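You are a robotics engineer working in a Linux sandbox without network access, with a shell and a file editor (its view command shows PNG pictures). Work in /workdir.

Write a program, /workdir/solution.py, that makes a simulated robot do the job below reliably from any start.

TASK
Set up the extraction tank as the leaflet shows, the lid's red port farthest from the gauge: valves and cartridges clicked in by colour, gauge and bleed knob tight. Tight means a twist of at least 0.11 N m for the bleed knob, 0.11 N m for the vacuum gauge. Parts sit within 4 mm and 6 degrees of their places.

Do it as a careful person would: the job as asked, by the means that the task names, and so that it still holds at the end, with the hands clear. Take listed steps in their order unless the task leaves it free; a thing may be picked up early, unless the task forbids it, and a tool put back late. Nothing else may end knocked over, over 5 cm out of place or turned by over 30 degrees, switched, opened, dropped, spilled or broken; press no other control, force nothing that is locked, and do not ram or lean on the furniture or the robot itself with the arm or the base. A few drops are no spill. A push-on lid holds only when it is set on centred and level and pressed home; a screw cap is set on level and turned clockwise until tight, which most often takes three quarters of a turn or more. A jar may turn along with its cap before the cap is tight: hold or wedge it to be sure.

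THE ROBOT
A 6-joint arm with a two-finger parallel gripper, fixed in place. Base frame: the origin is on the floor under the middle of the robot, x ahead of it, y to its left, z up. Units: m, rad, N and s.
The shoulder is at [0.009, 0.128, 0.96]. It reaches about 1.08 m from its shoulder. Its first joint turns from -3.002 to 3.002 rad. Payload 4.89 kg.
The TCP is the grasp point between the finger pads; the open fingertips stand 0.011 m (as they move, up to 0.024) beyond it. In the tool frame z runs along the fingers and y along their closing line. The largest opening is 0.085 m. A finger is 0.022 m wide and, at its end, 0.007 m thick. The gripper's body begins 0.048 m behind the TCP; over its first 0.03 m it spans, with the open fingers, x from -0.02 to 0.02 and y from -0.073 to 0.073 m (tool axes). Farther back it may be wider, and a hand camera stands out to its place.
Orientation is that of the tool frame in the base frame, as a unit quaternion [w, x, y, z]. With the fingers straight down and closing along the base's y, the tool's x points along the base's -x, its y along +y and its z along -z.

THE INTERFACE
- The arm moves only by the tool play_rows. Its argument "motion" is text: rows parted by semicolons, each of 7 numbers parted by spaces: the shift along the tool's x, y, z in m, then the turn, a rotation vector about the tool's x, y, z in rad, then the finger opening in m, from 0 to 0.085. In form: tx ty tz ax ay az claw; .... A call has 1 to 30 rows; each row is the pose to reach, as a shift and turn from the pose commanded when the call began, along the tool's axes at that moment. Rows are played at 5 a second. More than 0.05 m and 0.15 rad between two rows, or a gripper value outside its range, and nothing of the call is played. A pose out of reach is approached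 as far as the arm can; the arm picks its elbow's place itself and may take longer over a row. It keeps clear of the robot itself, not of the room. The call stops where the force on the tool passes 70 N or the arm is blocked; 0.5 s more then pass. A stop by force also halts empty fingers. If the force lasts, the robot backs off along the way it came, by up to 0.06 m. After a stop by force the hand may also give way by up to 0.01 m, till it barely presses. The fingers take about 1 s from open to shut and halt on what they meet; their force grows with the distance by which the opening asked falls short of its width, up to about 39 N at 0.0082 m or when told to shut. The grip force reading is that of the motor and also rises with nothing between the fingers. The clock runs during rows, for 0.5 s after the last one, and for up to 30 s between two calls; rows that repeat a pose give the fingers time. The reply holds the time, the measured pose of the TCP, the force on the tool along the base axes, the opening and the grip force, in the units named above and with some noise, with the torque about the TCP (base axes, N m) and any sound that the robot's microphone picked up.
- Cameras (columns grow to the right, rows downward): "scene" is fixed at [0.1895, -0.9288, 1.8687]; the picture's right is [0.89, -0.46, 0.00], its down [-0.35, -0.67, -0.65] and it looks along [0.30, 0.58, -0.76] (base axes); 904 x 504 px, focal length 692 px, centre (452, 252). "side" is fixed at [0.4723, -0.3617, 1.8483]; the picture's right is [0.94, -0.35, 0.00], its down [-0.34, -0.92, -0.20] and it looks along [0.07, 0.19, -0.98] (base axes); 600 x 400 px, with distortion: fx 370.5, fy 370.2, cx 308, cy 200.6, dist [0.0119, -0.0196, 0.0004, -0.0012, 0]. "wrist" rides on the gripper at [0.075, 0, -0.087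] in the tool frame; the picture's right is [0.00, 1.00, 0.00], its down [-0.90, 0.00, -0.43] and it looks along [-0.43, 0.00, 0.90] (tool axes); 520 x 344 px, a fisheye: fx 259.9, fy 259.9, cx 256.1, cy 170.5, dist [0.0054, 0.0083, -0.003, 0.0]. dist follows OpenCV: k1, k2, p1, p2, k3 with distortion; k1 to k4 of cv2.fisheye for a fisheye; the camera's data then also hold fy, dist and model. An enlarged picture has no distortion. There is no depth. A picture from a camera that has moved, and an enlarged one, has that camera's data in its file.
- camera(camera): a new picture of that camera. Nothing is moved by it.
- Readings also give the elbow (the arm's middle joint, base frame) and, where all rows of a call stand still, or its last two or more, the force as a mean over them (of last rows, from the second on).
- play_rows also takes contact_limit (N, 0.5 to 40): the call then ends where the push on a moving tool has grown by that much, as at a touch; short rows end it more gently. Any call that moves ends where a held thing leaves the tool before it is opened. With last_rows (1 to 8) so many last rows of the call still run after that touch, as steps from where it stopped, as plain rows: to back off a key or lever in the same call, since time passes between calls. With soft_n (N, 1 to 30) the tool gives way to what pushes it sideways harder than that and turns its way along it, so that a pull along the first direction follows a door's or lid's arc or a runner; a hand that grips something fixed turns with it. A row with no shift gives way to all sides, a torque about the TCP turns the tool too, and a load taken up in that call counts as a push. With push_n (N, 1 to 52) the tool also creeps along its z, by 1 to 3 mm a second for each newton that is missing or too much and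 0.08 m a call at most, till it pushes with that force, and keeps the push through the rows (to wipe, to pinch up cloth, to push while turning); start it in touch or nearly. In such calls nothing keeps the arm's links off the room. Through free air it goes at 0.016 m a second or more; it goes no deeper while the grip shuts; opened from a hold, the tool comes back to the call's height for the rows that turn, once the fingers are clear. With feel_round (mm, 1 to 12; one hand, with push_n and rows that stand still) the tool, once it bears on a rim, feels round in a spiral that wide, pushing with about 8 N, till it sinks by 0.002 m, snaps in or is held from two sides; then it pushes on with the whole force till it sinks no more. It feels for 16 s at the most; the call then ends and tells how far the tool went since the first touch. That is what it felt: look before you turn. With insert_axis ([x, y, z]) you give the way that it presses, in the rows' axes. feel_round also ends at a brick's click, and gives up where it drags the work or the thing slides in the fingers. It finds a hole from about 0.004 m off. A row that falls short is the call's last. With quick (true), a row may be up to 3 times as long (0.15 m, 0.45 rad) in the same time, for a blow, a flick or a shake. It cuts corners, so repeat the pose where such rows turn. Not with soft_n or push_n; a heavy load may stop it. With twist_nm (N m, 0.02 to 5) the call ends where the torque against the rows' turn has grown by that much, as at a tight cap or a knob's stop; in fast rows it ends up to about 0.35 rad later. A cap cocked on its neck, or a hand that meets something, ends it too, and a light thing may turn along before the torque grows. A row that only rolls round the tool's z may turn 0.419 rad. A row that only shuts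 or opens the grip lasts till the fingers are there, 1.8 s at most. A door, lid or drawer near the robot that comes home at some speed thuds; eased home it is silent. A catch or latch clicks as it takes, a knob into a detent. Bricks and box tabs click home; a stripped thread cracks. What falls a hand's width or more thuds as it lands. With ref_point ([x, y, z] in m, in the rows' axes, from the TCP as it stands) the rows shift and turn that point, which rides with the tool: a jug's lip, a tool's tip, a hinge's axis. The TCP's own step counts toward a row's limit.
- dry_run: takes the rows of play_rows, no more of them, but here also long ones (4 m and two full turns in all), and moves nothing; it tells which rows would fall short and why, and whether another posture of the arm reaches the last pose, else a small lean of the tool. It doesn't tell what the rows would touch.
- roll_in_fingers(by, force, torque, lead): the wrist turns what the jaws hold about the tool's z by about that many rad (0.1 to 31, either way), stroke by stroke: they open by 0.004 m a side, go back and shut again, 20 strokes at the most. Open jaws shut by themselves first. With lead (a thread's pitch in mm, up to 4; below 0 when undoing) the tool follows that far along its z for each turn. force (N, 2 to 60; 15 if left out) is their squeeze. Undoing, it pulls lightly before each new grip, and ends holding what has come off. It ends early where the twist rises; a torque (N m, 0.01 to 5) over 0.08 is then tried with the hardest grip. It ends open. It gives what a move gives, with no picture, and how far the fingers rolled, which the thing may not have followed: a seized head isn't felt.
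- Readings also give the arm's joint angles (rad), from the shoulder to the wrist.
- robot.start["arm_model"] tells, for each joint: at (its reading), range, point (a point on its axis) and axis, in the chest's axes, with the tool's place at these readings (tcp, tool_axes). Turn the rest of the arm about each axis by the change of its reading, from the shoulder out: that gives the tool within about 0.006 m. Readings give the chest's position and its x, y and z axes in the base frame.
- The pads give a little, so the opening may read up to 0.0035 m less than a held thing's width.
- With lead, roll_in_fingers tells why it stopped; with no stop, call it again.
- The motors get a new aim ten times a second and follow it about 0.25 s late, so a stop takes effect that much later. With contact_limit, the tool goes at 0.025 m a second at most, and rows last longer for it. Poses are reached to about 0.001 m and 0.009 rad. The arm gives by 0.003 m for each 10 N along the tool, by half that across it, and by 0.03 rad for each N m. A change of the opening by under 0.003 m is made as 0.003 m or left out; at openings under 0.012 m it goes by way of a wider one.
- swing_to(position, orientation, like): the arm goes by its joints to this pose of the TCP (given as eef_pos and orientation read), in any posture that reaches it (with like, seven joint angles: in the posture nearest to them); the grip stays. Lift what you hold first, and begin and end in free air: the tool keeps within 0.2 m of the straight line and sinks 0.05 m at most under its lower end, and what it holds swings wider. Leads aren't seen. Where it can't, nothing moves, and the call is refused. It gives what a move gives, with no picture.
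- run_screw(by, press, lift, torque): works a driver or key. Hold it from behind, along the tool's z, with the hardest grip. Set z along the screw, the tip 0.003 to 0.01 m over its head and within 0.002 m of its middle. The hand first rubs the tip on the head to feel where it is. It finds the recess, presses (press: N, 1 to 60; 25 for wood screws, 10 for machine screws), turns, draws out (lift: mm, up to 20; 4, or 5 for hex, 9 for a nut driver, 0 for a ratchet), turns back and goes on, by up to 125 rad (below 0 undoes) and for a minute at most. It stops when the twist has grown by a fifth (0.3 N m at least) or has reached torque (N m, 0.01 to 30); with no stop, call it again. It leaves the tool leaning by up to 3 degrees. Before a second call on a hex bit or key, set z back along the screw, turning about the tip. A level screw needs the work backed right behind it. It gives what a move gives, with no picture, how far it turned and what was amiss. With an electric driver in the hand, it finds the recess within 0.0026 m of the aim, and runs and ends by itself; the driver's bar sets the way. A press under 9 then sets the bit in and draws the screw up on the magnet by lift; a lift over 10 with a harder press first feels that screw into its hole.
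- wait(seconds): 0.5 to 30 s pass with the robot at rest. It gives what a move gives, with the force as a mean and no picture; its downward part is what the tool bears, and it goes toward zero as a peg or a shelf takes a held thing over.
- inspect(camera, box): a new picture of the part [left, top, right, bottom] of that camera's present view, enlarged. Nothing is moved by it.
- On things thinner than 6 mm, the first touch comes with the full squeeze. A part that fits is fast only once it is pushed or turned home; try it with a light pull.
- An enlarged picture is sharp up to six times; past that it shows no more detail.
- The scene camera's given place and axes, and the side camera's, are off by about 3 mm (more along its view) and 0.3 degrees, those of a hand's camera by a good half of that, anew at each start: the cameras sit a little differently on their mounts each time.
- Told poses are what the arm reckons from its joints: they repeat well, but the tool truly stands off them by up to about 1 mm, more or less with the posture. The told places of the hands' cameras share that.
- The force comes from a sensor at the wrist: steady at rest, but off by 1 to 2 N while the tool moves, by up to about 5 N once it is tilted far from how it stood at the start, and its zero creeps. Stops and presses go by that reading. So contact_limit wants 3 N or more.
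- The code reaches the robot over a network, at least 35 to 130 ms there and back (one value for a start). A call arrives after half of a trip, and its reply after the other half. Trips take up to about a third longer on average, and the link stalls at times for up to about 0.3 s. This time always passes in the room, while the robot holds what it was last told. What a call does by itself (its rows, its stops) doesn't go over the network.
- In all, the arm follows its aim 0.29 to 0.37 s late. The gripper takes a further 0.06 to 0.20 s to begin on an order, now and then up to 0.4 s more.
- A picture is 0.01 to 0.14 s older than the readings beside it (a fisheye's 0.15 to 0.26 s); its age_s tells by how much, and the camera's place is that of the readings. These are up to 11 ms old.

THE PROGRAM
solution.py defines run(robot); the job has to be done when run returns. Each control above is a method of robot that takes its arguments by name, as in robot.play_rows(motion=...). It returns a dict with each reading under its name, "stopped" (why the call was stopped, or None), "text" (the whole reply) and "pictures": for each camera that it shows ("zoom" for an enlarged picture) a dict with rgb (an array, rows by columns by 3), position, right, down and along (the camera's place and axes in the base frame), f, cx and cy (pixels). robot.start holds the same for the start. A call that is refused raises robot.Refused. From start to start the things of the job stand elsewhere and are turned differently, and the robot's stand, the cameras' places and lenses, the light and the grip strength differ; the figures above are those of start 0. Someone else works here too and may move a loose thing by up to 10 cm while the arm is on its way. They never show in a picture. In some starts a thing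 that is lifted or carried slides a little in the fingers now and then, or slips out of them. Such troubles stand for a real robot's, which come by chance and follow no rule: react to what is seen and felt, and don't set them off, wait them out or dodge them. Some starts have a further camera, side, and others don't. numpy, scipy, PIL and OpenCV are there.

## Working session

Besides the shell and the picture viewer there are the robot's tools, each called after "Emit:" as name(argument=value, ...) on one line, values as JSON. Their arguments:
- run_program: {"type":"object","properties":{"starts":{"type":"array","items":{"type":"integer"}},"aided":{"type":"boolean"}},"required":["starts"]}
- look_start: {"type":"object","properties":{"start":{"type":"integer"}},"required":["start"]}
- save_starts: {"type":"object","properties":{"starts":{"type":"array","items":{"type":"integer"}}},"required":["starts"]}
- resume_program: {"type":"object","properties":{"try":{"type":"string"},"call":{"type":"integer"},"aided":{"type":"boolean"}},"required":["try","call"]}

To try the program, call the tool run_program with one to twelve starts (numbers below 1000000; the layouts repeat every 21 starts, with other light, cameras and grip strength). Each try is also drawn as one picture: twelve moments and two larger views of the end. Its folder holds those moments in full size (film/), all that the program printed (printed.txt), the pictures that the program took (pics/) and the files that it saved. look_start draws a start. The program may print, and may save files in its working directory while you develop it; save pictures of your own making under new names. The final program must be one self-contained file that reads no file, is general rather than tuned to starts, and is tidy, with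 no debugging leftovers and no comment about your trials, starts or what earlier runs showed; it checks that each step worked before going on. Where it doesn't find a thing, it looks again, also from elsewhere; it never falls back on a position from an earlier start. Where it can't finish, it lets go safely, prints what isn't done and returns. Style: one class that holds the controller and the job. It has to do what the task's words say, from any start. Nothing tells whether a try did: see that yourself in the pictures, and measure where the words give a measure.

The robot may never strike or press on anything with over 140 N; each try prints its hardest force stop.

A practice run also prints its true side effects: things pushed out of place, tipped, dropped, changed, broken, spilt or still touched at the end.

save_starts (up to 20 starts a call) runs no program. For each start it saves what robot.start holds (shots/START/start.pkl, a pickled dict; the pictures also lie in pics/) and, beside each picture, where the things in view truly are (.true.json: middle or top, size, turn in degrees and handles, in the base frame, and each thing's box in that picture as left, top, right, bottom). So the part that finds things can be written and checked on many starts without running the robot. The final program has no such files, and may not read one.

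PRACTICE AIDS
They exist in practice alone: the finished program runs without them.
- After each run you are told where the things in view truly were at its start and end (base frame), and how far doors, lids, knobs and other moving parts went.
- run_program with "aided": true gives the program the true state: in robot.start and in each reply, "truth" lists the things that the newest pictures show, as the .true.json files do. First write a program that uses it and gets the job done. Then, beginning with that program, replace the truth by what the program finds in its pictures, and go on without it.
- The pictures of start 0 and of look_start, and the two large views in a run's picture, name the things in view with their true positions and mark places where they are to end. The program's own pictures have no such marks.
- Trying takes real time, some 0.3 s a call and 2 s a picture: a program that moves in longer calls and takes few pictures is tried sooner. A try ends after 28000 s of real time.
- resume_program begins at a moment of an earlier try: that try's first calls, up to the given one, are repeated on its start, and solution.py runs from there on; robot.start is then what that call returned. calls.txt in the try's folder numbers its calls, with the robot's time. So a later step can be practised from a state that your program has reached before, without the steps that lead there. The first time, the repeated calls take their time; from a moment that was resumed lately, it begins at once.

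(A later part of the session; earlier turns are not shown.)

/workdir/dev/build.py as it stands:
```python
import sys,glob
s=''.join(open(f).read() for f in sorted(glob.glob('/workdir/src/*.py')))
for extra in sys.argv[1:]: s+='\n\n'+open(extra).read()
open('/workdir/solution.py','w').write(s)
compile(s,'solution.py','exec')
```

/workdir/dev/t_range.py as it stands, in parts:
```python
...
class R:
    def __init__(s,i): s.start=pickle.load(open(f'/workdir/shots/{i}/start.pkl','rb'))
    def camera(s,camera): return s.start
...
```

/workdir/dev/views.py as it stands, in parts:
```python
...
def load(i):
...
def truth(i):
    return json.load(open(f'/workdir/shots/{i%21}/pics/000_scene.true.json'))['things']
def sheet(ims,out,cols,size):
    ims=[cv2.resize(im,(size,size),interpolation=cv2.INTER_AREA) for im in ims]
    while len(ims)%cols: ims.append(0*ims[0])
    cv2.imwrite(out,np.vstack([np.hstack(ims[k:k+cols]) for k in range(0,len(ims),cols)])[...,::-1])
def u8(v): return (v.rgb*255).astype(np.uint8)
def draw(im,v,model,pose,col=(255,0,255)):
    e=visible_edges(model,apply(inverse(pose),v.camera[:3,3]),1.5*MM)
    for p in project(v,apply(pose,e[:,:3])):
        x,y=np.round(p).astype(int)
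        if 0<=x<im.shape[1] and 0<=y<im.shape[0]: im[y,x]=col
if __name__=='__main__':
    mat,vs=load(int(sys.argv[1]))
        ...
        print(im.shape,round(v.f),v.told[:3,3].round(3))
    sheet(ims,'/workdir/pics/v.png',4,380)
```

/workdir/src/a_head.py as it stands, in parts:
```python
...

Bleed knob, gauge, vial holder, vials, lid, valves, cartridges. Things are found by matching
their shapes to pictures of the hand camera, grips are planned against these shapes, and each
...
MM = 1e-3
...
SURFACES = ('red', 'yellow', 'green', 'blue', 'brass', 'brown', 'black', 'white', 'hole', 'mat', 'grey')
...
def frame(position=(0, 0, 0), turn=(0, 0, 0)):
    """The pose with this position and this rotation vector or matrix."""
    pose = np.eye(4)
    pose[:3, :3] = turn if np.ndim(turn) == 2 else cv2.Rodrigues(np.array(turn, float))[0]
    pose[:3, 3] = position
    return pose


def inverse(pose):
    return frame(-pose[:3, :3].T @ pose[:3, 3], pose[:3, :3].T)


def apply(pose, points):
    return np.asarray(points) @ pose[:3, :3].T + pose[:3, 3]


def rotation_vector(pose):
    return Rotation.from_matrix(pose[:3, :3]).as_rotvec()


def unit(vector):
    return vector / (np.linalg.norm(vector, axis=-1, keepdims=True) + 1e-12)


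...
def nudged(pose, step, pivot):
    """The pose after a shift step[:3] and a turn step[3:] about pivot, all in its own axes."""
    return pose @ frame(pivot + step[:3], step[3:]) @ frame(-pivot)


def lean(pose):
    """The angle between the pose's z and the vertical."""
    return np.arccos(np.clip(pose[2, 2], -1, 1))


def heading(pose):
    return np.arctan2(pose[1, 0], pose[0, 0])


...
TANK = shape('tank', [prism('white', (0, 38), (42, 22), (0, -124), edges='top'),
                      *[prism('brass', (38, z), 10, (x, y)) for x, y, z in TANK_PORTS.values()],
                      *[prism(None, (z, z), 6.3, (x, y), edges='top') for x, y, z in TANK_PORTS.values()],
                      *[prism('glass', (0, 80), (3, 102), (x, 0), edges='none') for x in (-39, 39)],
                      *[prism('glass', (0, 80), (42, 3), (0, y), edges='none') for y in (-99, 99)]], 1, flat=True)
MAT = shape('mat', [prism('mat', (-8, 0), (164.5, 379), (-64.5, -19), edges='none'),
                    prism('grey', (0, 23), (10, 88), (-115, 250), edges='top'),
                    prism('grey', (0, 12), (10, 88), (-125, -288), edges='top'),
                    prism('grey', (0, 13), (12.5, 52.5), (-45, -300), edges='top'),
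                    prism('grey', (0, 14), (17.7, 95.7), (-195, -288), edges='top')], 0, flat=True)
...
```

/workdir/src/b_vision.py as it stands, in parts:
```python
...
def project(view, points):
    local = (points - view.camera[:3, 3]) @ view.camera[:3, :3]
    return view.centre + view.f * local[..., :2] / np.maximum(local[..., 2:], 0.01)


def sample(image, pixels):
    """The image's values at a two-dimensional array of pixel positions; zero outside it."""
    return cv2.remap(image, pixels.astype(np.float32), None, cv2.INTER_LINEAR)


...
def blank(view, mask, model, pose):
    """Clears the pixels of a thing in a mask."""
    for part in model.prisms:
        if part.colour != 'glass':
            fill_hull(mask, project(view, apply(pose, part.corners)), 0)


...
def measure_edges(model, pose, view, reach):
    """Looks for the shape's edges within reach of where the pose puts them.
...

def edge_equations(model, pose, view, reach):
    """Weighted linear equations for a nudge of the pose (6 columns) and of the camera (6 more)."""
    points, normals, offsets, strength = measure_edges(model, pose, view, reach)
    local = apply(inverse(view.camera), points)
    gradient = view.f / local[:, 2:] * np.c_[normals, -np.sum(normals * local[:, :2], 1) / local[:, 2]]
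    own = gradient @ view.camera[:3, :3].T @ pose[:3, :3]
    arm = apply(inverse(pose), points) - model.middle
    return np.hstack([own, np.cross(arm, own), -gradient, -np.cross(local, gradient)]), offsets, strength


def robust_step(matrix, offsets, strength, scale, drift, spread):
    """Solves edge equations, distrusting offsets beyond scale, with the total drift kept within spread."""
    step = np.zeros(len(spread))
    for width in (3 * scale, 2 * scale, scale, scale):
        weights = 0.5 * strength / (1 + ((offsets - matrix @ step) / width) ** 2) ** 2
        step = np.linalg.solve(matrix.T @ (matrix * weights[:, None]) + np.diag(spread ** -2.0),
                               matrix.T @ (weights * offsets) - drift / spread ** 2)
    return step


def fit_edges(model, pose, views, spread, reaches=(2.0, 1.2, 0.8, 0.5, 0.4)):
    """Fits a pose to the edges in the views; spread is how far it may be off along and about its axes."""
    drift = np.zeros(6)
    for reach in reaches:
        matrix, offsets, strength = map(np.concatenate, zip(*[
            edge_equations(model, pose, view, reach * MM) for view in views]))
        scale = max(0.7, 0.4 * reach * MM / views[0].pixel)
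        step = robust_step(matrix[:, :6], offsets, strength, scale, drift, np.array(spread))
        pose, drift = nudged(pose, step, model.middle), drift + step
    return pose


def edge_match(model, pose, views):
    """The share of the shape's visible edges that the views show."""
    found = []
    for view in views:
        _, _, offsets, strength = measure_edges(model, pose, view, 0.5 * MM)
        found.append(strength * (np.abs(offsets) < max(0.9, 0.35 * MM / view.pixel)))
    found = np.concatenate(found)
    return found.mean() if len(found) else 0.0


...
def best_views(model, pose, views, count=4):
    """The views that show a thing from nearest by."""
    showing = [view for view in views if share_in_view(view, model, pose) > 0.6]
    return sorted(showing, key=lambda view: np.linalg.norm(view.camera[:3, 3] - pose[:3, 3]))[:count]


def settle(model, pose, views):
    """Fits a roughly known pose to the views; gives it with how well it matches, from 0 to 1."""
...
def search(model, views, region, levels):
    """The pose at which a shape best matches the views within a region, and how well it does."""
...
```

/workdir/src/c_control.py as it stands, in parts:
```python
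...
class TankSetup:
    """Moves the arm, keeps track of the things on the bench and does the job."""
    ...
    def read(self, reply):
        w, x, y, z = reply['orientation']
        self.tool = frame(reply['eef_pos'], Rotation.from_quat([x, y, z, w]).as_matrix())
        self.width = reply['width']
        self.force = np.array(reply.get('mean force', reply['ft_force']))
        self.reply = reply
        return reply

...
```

```bash
cd /workdir && cat > dev/t_cal.py <<'E'
from views import *
def calibrate(pairs, views, correction):
    """pairs: list of [model, pose, spread, views]"""
    total=np.zeros(6)
    drifts=[np.zeros(6) for _ in pairs]
    for reach in (3,2,1.5,1,0.7,0.5,0.4,0.4):
        blocks=[]
        for k,(model,pose,spread,vs) in enumerate(pairs):
            for v in vs:
                m,o,s=edge_equations(model,pose,v,reach*MM)
                row=np.zeros((len(o),6*len(pairs)+6)); row[:,6*k:6*k+6]=m[:,:6]; row[:,-6:]=m[:,6:]
                blocks.append((row,o,s))
        m,o,s=map(np.concatenate,zip(*blocks))
        spread=np.concatenate([p[2] for p in pairs]+[[0.002]*3+[0.004]*3])
        step=robust_step(m,o,s,max(0.7,0.4*reach*MM/pairs[0][3][0].pixel),np.concatenate(drifts+[total]),spread)
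        for k,p in enumerate(pairs):
            p[1]=nudged(p[1],step[6*k:6*k+6],p[0].middle); drifts[k]+=step[6*k:6*k+6]
        total+=step[-6:]
        correction=correction@frame(step[-6:-3],step[-3:])
        for v in views: v.camera=v.told@correction
    return correction,total,np.sqrt(np.average(np.minimum(o**2,4),weights=s))
if __name__=='__main__':
  for i in (0,1,2,3,5,7,10,14,15,17):
    mat,vs=load(i); t=time.time()
    mat=fit_edges(MAT,mat,vs[:12],[0.01,0.01,0.01,1e-4,1e-4,0.03],(8,6,4,3,2,1.5,1))
    near=best_views(TANK,mat,vs[:12],4)
    tank,q=settle(TANK,mat,near)
    pairs=[[TANK,tank,[0.005,0.005,0.005,1e-4,1e-4,0.05],vs[12:]]]
    c,tot,rms=calibrate(pairs,vs,frame())
    tank2=pairs[0][1]
    print(i,'mat',(mat[:3,3]*1e3).round(1),round(np.degrees(heading(mat)),2),'tank',(tank[:3,3]*1e3).round(1),round(q,2),'->',(tank2[:3,3]*1e3).round(1),round(np.degrees(heading(tank2)),2),'cal',(tot*1e3).round(1),round(rms,2),round(time.time()-t,1))
    if i==1:
        ims=[]
        for v in vs[12:]:
            im=u8(v).copy(); draw(im,v,TANK,tank2); ims.append(im)
        sheet(ims,'/workdir/pics/v.png',3,520)
E
cd dev && python3 t_cal.py
```

```text
0 mat [ 791.1 -150.7  748.1] -0.02 tank [ 790.  -150.4  748.3] 0.55 -> [ 791.6 -150.6  748.8] 0.63 cal [ 1.3  2.4 -1.   0.3  1.1 -7.5] 0.87 0.4
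1 mat [840.2 153.5 746.9] 0.19 tank [839.8 153.2 746.9] 0.58 -> [842.  151.9 749. ] 0.14 cal [-1.4  2.9 -1.5  0.3  0.5  4.1] 0.81 0.3
2 mat [795.  -60.  748.7] -0.08 tank [794.8 -51.7 747.8] 0.57 -> [793.1 -52.  749.9] 0.5 cal [-1.1  2.6 -2.2  6.6  1.5 -4.3] 0.84 0.4
3 mat [741.1  51.1 748. ] 0.06 tank [741.   50.8 747.4] 0.58 -> [741.2  49.8 747.9] 0.05 cal [ 0.1 -0.3 -1.2 -3.1 -2.4 -2.2] 0.72 0.3
5 mat [829.5  46.9 753.8] 0.3 tank [839.6  52.5 748.9] 0.62 -> [841.   51.  747.6] 0.32 cal [ 1.6  1.2  0.1 -1.1 -7.8 -3.7] 0.93 0.4
7 mat [833.  150.6 756.8] 0.93 tank [841.1 151.8 746.9] 0.63 -> [840.7 150.5 747.1] 0.53 cal [-0.5  1.3 -1.2  1.7  0.4 -9.2] 0.81 0.4
10 mat [790.  199.3 746.6] -0.33 tank [791.8 200.1 746.4] 0.55 -> [789.4 199.8 746.3] 1.1 cal [ -1.1  -0.4  -0.7  -1.7   4.7 -16.6] 0.9 0.3
14 mat [ 812.9 -387.   745.7] -44.57 tank [ 808.  -383.6  745.1] 0.7 -> [ 807.3 -382.7  748.1] -44.87 cal [ 0.2 -0.2 -3.2 -1.4 -0.5  0.4] 0.71 0.3
15 mat [839.6  43.1 748.9] 0.09 tank [839.   50.9 748.5] 0.55 -> [840.9  49.7 747.7] 0.05 cal [-1.5  0.8  0.2 -1.3  2.8 -0.2] 0.83 0.3
17 mat [842.4 -98.9 748.2] 0.06 tank [842.4 -98.9 748.1] 0.67 -> [ 842.3 -100.1  748.7] -0.08 cal [-1.2  1.1 -1.6  0.9  0.1  1.1] 0.72 0.4
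```

View /workdir/pics/v.png

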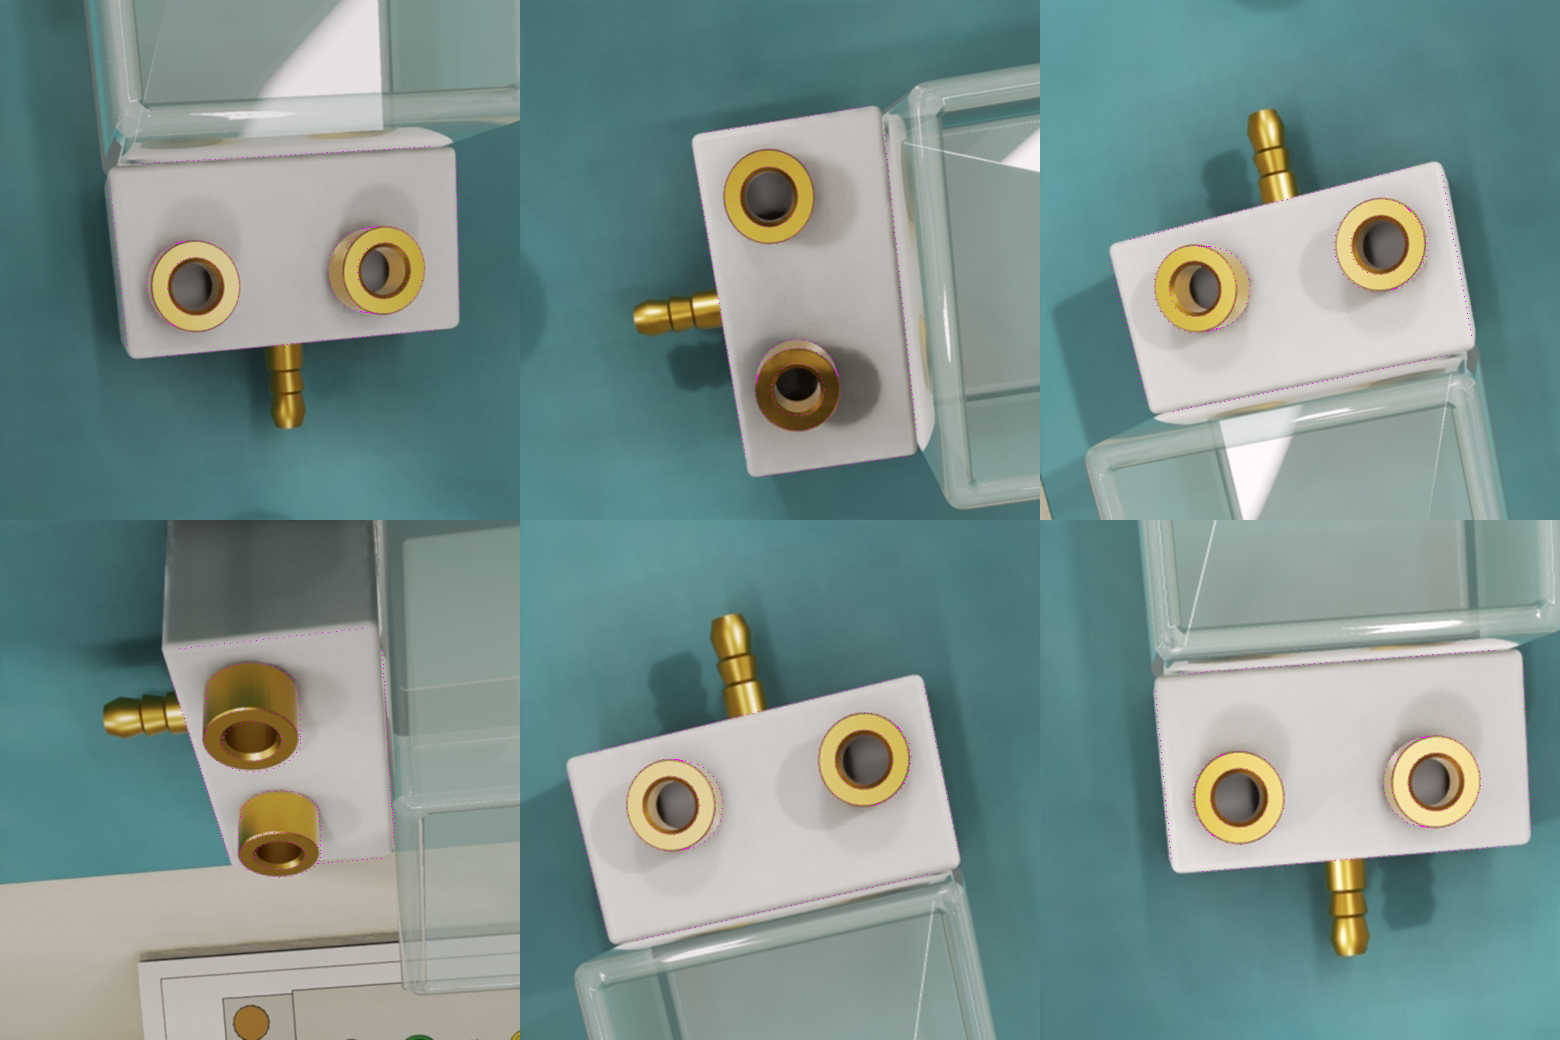

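```bash
cd /workdir && cat > dev/t_det.py <<'E'
from views import *
from t_cal import calibrate
def tname(n):
    if n.startswith('vial ') and n!='vial holder': return 'collecting vial'
    return {'lid':'tank lid'}.get(n,n.replace(' valve',' flow valve'))
class R:
    def __init__(s,i): s.start=pickle.load(open(f'/workdir/shots/{i}/start.pkl','rb'))
def report(i,name,model,pose,q,dt):
    if pose is None: print(i,name,'NONE'); return
    c=apply(pose,model.middle)
    T=min([t for t in truth(i) if t['name']==tname(name)],key=lambda t:np.linalg.norm(c-t['centre']))
    e=(c-T['centre'])*1e3; tl=np.degrees(lean(pose))
    bad=np.linalg.norm(e)>3.5 or abs(tl-T.get('tilt',0))>6 or q<0.5
    if bad or VERB: print(i,name,'err',e.round(1),'tilt',round(tl),T.get('tilt'),'q',round(q,2),'t',round(dt,1),'BAD' if bad else '')
VERB='-v' in sys.argv
for i in [int(a) for a in sys.argv[1:] if a!='-v'] or (0,1,2,3,5,7,10,14,15,17):
    mat,vs=load(i); job=TankSetup(R(i)); t0=time.time()
    sv=vs[:12]
    tank,q=settle(TANK,mat,best_views(TANK,mat,sv,4))
    mat=fit_edges(MAT,tank,sv,[0.003,0.003,0.003,1e-4,1e-4,0.02],(4,3,2,1.5,1))
    pairs=[[TANK,tank,[0.005,0.005,0.005,1e-4,1e-4,0.05],vs],[MAT,mat,[0.005,0.005,0.005,1e-4,1e-4,0.05],sv]]
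    c,tot,rms=calibrate(pairs,vs,frame()); tank,mat=pairs[0][1],pairs[1][1]
    print(i,'mat',(mat[:3,3]*1e3).round(1),round(np.degrees(heading(mat)),2),'tank',(tank[:3,3]*1e3).round(1),round(np.degrees(heading(tank)),2),'cal',(tot*1e3).round(1),round(rms,2))
    for v in sv: blank(v,v.unclaimed,TANK,tank)
    region=(mat@frame((-0.07,-0.04,0)),(0.23,0.52))
    for name,th in job.things.items():
        if name=='tank': continue
        t=time.time()
        levels={'lid':np.arange(0.008,0.035,0.005),'holder':np.arange(0.012,0.03,0.005)}.get(th.model.kind,np.arange(0,0.066,0.006))
        th.pose,q=search(th.model,sv,region,levels)
        report(i,name,th.model,th.pose,q,time.time()-t)
        if th.pose is not None:
            for v in sv: blank(v,v.unclaimed,th.model,th.pose)
    print('time',round(time.time()-t0))
    ims=[]
    for v in sv:
        im=u8(v).copy(); draw(im,v,MAT,mat,(255,255,0))
        for th in job.things.values():
            if th.pose is not None: draw(im,v,th.model,th.pose)
        ims.append(im)
    sheet(ims,f'/workdir/pics/det{i}.png',4,520)
E
cd dev && python3 t_det.py 1 -v
```

```text
1 mat [840.3 154.1 747.8] 0.21 tank [840.  153.9 747.7] 0.21 cal [ 0.7  0.2 -0.7 -0.9 -0.8  1.7] 0.72
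1 lid err [-3.   3.1 -0.5] tilt 0 0 q 0.89 t 0.8 BAD
1 vial holder err [-3.   2.7  0.5] tilt 1 0 q 0.91 t 1.0 BAD
1 vacuum gauge err [-175.4  -24.2  -27.8] tilt 20 0 q 0.27 t 0.8 BAD
1 red cartridge err [-0.7  3.8 -0.8] tilt 87 88 q 0.84 t 0.8 BAD
1 yellow cartridge err [-0.7  3.8 -0.6] tilt 86 88 q 0.72 t 0.8 BAD
1 green cartridge err [-1.7  4.1  0.4] tilt 87 88 q 0.86 t 0.7 BAD
1 blue cartridge err [-0.4  4.  -0.4] tilt 87 88 q 0.83 t 0.7 BAD
1 vial 1 err [ 1.9  1.9 12.3] tilt 16 0 q 0.15 t 0.6 BAD
1 vial 2 err [ 0.1 10.9  0. ] tilt 163 0 q 0.21 t 0.6 BAD
1 vial 3 err [-1.2  3.8 -1.1] tilt 1 0 q 0.35 t 0.6 BAD
1 vial 4 err [1.3 7.8 5.2] tilt 164 0 q 0.15 t 0.6 BAD
1 bleed knob err [ 2.4  5.4 -0.7] tilt 13 0 q 0.43 t 0.6 BAD
1 red valve err [-5.3 12.5  6.4] tilt 90 0 q 0.48 t 0.7 BAD
1 yellow valve err [-11.9  -7.8   3.4] tilt 89 90 q 0.54 t 0.6 BAD
1 green valve err [-2.2  3.3  1.4] tilt 89 90 q 0.81 t 0.8 BAD
1 blue valve err [-2.6  2.5  1.1] tilt 90 90 q 0.87 t 0.7 BAD
time 12
```

```bash
cd /workdir && python3 - <<'E'
s=open('src/b_vision.py').read()
a=s.index("def edge_equations("); b=s.index("def edge_match(")
s=s[:a]+'''def edge_equations(model, pose, view, reach):
    """Weighted linear equations for a nudge of the pose (6 columns) and of the camera (6 more),
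    scaled to the error that an edge may well have."""
    points, normals, offsets, strength = measure_edges(model, pose, view, reach)
    local = apply(inverse(view.camera), points)
    gradient = view.f / local[:, 2:] * np.c_[normals, -np.sum(normals * local[:, :2], 1) / local[:, 2]]
    own = gradient @ view.camera[:3, :3].T @ pose[:3, :3]
    arm = apply(inverse(pose), points) - model.middle
    matrix = np.hstack([own, np.cross(arm, own), -gradient, -np.cross(local, gradient)])
    error = np.maximum(0.7, 0.4 * reach * view.f / local[:, 2])
    return matrix / error[:, None], offsets / error, strength * min(0.5, 100 / (len(points) + 1))


def robust_step(matrix, offsets, strength, drift, spread):
    """Solves edge equations, distrusting large offsets, with the total drift kept within spread."""
    step = np.zeros(len(spread))
    for width in (3, 2, 1, 1):
        weights = strength / (1 + ((offsets - matrix @ step) / width) ** 2) ** 2
        step = np.linalg.solve(matrix.T @ (matrix * weights[:, None]) + np.diag(spread ** -2.0),
                               matrix.T @ (weights * offsets) - drift / spread ** 2)
    return step


def fit_edges(model, pose, views, spread, reaches=(2.0, 1.2, 0.8, 0.5, 0.4)):
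    """Fits a pose to the edges in the views; spread is how far it may be off along and about its axes."""
    drift = np.zeros(6)
    for reach in reaches:
        matrix, offsets, strength = map(np.concatenate, zip(*[
            edge_equations(model, pose, view, reach * MM) for view in views]))
        step = robust_step(matrix[:, :6], offsets, strength, drift, np.array(spread))
        pose, drift = nudged(pose, step, model.middle), drift + step
    return pose


def fit_camera(things, views, correction, reaches):
    """Fits the poses of level things and the hand camera's place on its mount together.

    Gives the new correction of the camera's told place, and sets the views' cameras by it.
    """
    spread = np.r_[np.tile([0.005, 0.005, 0.005, 1e-4, 1e-4, 0.05], len(things)), [0.002] * 3, [0.003] * 3]
    for reach in reaches:
        rows = []
        for (index, thing), view in itertools.product(enumerate(things), views):
            matrix, offsets, strength = edge_equations(thing.model, thing.pose, view, reach * MM)
            own = np.kron(np.eye(len(things))[index], matrix[:, :6])
            rows.append((np.hstack([own, matrix[:, 6:]]), offsets, strength))
        drift = np.r_[np.zeros(6 * len(things)), correction[:3, 3], rotation_vector(correction)]
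        steps = robust_step(*map(np.concatenate, zip(*rows)), drift, spread).reshape(-1, 6)
        for thing, step in zip(things, steps):
            thing.pose = nudged(thing.pose, step, thing.model.middle)
        correction = correction @ frame(steps[-1, :3], steps[-1, 3:])
        for view in views:
            view.camera = view.told @ correction
    return correction


'''+s[b:]
open('src/b_vision.py','w').write(s)
s=open('dev/t_det.py').read()
s=s.replace("from t_cal import calibrate\n","")
a=s.index("    mat=fit_edges(MAT,tank"); b=s.index("    for v in sv: blank(v,v.unclaimed,TANK")
s=s[:a]+'''    T=Record(model=TANK,pose=tank); 
    c=fit_camera([T],vs[12:],frame(),(5,4,3,2,1.5,1,0.7,0.5)); c1=np.r_[c[:3,3],rotation_vector(c)]; y1=np.degrees(heading(T.pose))
    for v in vs: v.camera=v.told@c
    c=fit_camera([T],vs,c,(1.5,1,0.7,0.5,0.4)); c2=np.r_[c[:3,3],rotation_vector(c)]; y2=np.degrees(heading(T.pose))
    M=Record(model=MAT,pose=fit_edges(MAT,T.pose,sv,[0.003,0.003,0.003,1e-4,1e-4,0.02],(4,3,2,1.5,1)))
    c=fit_camera([T,M],vs,c,(1.5,1,0.7,0.5,0.4)); tank,mat=T.pose,M.pose; tot=np.r_[c[:3,3],rotation_vector(c)]
    print(i,'mat',(mat[:3,3]*1e3).round(1),round(np.degrees(heading(mat)),2),'tank',(tank[:3,3]*1e3).round(1),np.round([y1,y2,np.degrees(heading(tank))],2),'cal',(c1*1e3).round(1),(c2*1e3).round(1),(tot*1e3).round(1))
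    if '-c' in sys.argv: continue
'''+s[b:]
s=s.replace("if a!='-v'","if a[0]!='-'")
open('dev/t_det.py','w').write(s)
E
python3 dev/build.py; cd dev; python3 t_det.py -c
```

```text
0 mat [ 792.7 -150.6  749.2] -0.02 tank [ 792.9 -150.3  748.5] [0.28 0.11 0.  ] cal [ 1.8  1.9 -0.6  0.1 -2.2 -1.6] [ 1.4  1.8 -0.  -0.5 -1.2  2.7] [ 1.7  2.  -0.2  0.5 -2.7  3.2]
1 mat [841.8 152.1 749.5] 0.11 tank [842.  151.9 749. ] [0.23 0.13 0.13] cal [-1.5  2.9 -1.5  0.4  1.   2.7] [-1.5  2.9 -1.5  0.2  0.5  4.4] [-1.5  2.9 -1.6  0.3  0.5  4.4]
2 mat [792.4 -50.  748.5] -0.01 tank [792.2 -50.  748.2] [0.4  0.01 0.03] cal [-0.1 -1.5 -1.1  3.5  1.3 -1.6] [-0.4 -1.6 -0.8  3.5  0.9  4.6] [-0.4 -1.6 -0.8  3.4  1.   4.3]
3 mat [741.4  50.  748.5] -0.0 tank [741.4  49.8 747.9] [-0.   -0.04 -0.  ] cal [ 0.1 -0.3 -1.1 -3.1 -2.4 -1.1] [ 0.1 -0.4 -0.6 -3.1 -2.8 -0.5] [ 0.1 -0.5 -0.5 -3.2 -2.6 -1.2]
5 mat [842.2  50.5 748.1] -0.02 tank [842.   50.5 747.7] [0.49 0.05 0.04] cal [ 0.2  1.7  0.4 -0.1 -2.5 -4.5] [ 0.3  1.5  1.3 -0.3 -4.7  2.3] [ 0.3  1.5  1.5 -0.4 -4.9  2.2]
7 mat [841.9 150.5 747.4] 0.01 tank [841.8 150.4 747.1] [0.23 0.05 0.06] cal [-0.5  1.2 -1.1  1.6 -0.8 -3.8] [-0.3  1.  -0.3  1.5 -2.4 -0.9] [-0.3  1.  -0.3  1.4 -2.5 -1.1]
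10 mat [791.7 199.8 747.6] 0.06 tank [791.9 199.6 746.5] [0.61 0.04 0.04] cal [-1.  -0.5 -0.8 -2.   2.5 -7.6] [-1.1 -0.2 -0.5 -1.1  1.2  1.6] [-1.1 -0.2 -0.4 -1.1  1.1  1.6]
14 mat [ 807.2 -382.7  748.5] -44.93 tank [ 807.3 -382.7  748. ] [-44.86 -44.83 -44.86] cal [ 0.1 -0.2 -3.1 -1.4 -0.3  0.3] [ 0.1 -0.3 -2.9 -1.5 -0.2 -0. ] [ 0.1 -0.3 -3.  -1.5 -0.3  0.4]
15 mat [840.9  50.1 748.7] 0.02 tank [841.1  49.7 747.6] [ 0.03 -0.03 -0.01] cal [-1.4  0.8  0.2 -1.3  2.6  0. ] [-1.4  0.7  0.4 -1.4  2.   1.2] [-1.3  0.7  0.4 -1.4  2.   0.8]
17 mat [842.2 -99.9 749.4] -0.02 tank [ 842.1 -100.1  748.7] [-0.04 -0.01  0.02] cal [-1.2  1.1 -1.5  1.   0.3  0.4] [-1.2  1.1 -1.1  1.3  0.3  0.1] [-1.2  1.1 -0.9  1.4  0.4 -0.3]
```

```bash
cd /workdir/dev; python3 t_det.py 1 -v; python3 - <<'E'
import cv2
im=cv2.imread('/workdir/pics/det1.png')
cv2.imwrite('/workdir/pics/v.png',cv2.resize(im[:1040,520:2080],None,fx=1,fy=1))
E
```

```text
1 mat [841.8 152.1 749.5] 0.11 tank [842.  151.9 749. ] [0.23 0.13 0.13] cal [-1.5  2.9 -1.5  0.4  1.   2.7] [-1.5  2.9 -1.5  0.2  0.5  4.4] [-1.5  2.9 -1.6  0.3  0.5  4.4]
1 lid err [-0.7  2.1  0.8] tilt 0 0 q 0.88 t 0.8 
1 vial holder err [-0.9  1.9  2.2] tilt 1 0 q 0.91 t 1.0 
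1 vacuum gauge err [-175.   -26.9  -28.6] tilt 15 0 q 0.25 t 0.8 BAD
1 red cartridge err [0.1 2.  0.9] tilt 88 88 q 0.84 t 0.7 
1 yellow cartridge err [0.  1.7 0.2] tilt 86 88 q 0.73 t 0.8 
1 green cartridge err [-0.5  2.3  1.5] tilt 88 88 q 0.87 t 0.7 
1 blue cartridge err [0.5 2.1 1.5] tilt 88 88 q 0.83 t 0.8 
1 vial 1 err [ 2.3 -1.2 17.9] tilt 163 0 q 0.17 t 0.6 BAD
1 vial 2 err [3.2 8.7 2.5] tilt 17 0 q 0.25 t 0.6 BAD
1 vial 3 err [-0.1  3.5  0.8] tilt 4 0 q 0.31 t 0.6 BAD
1 vial 4 err [ 6.8 14.6  0.1] tilt 29 0 q 0.16 t 0.6 BAD
1 bleed knob err [2.9 3.1 1.8] tilt 12 0 q 0.42 t 0.7 BAD
1 red valve err [-0.3  2.3  2.6] tilt 1 0 q 0.73 t 0.6 
1 yellow valve err [-0.6  1.9  2.9] tilt 86 90 q 0.74 t 0.6 
1 green valve err [-0.4  2.3  2.7] tilt 89 90 q 0.8 t 0.7 BAD
1 blue valve err [-0.6  1.8  2.5] tilt 90 90 q 0.87 t 0.6 
time 12
```

View /workdir/pics/v.png

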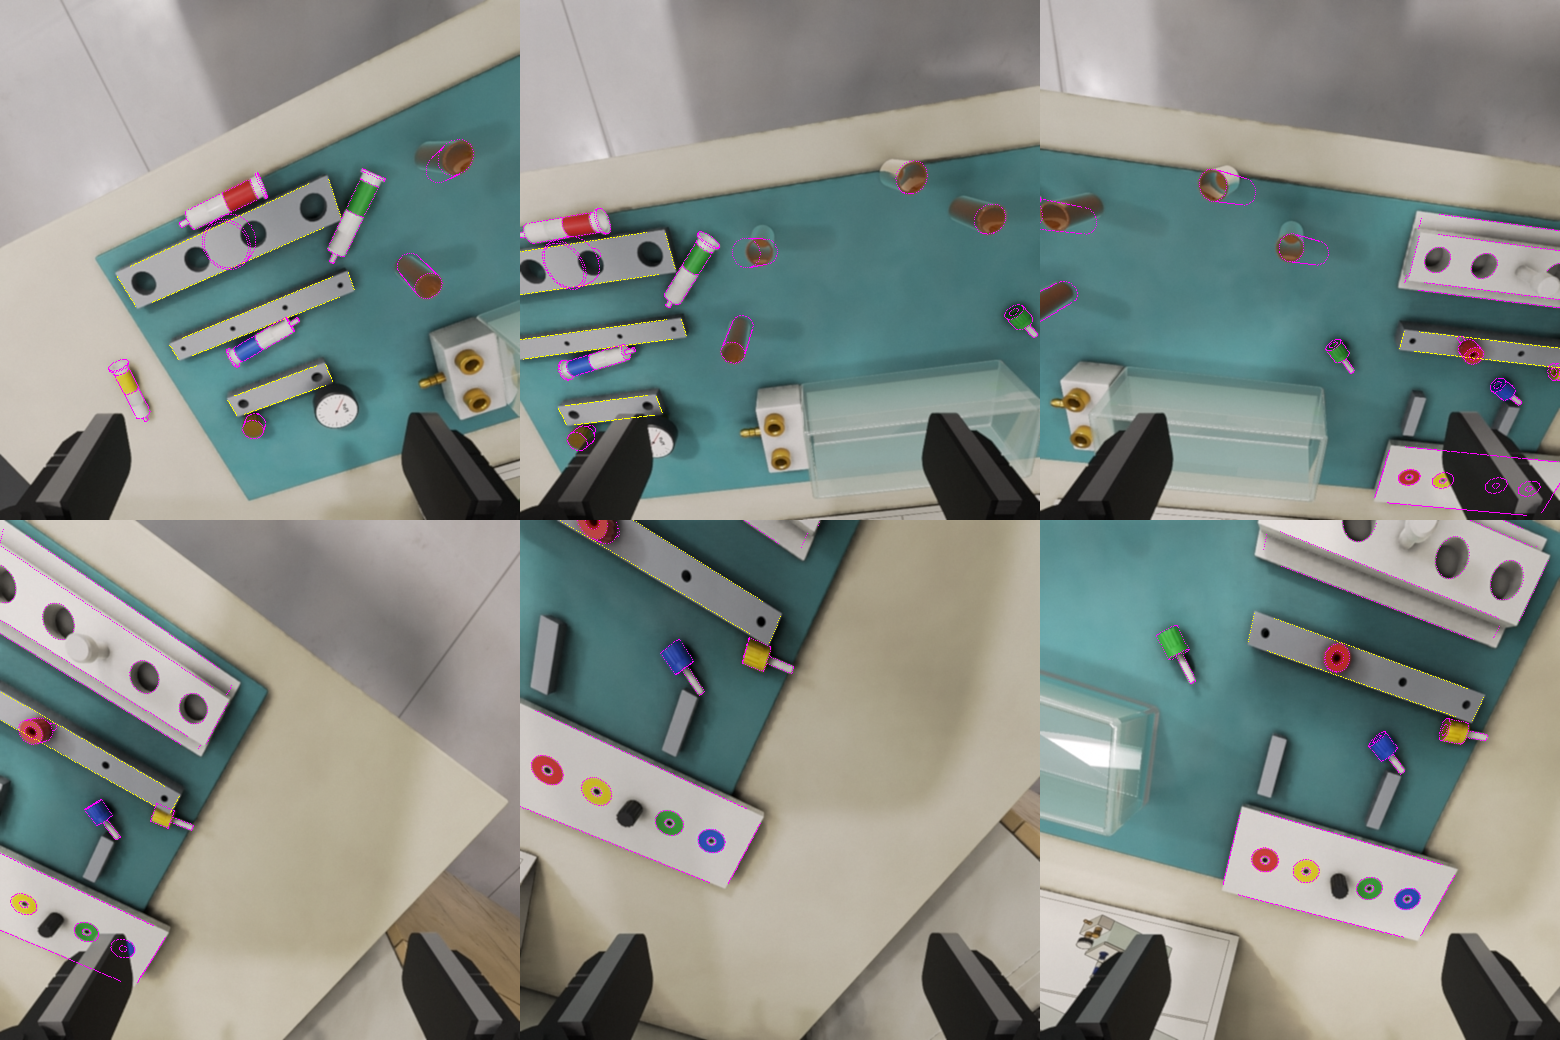

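```bash
cd /workdir/dev; cat > crops.py <<'E'
from views import *
def crops(i,name,n=3,half=0.04,size=150,maps=()):
    mat,vs=load(i); out=[]
    for t in [t for t in truth(i) if t['name']==name][:n]:
        c=np.array(t['centre'])
        near=[v for v in vs[:12] if sample(v.inner,project(v,c)[None,None])[0,0]]
        near=sorted(near,key=lambda v:np.linalg.norm(v.camera[:3,3]-c))[:4]
        for v in near:
            p=project(v,c); h=half/v.pixel
            g=np.stack(np.meshgrid(np.linspace(-h,h,size),np.linspace(-h,h,size)),-1)+p
            im=(cv2.remap(v.rgb,g.astype(np.float32),None,cv2.INTER_CUBIC).clip(0,1)*255).astype(np.uint8)
            d=unit(v.camera[:3,3]-c)
            cv2.putText(im,f'{i} {np.degrees(np.arccos(d[2])):.0f}',(2,12),0,0.45,(255,255,255))
            out.append(im)
            for m in maps: out.append(np.dstack([((sample(v.maps[SURFACES.index(m)],g)+1)*127).astype(np.uint8)]*3))
    return out
if __name__=='__main__':
    ims=[]
    for i in (0,1,5,10,15): ims+=crops(i,'collecting vial',4)[-10:]
    for i in (0,1,7,10,14): ims+=crops(i,'bleed knob',half=0.03)
    for i in (0,1,17): ims+=crops(i,'vacuum gauge')
    sheet(ims,'/workdir/pics/v.png',10,150)
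E
python3 crops.py
```

```text
(no output)
```

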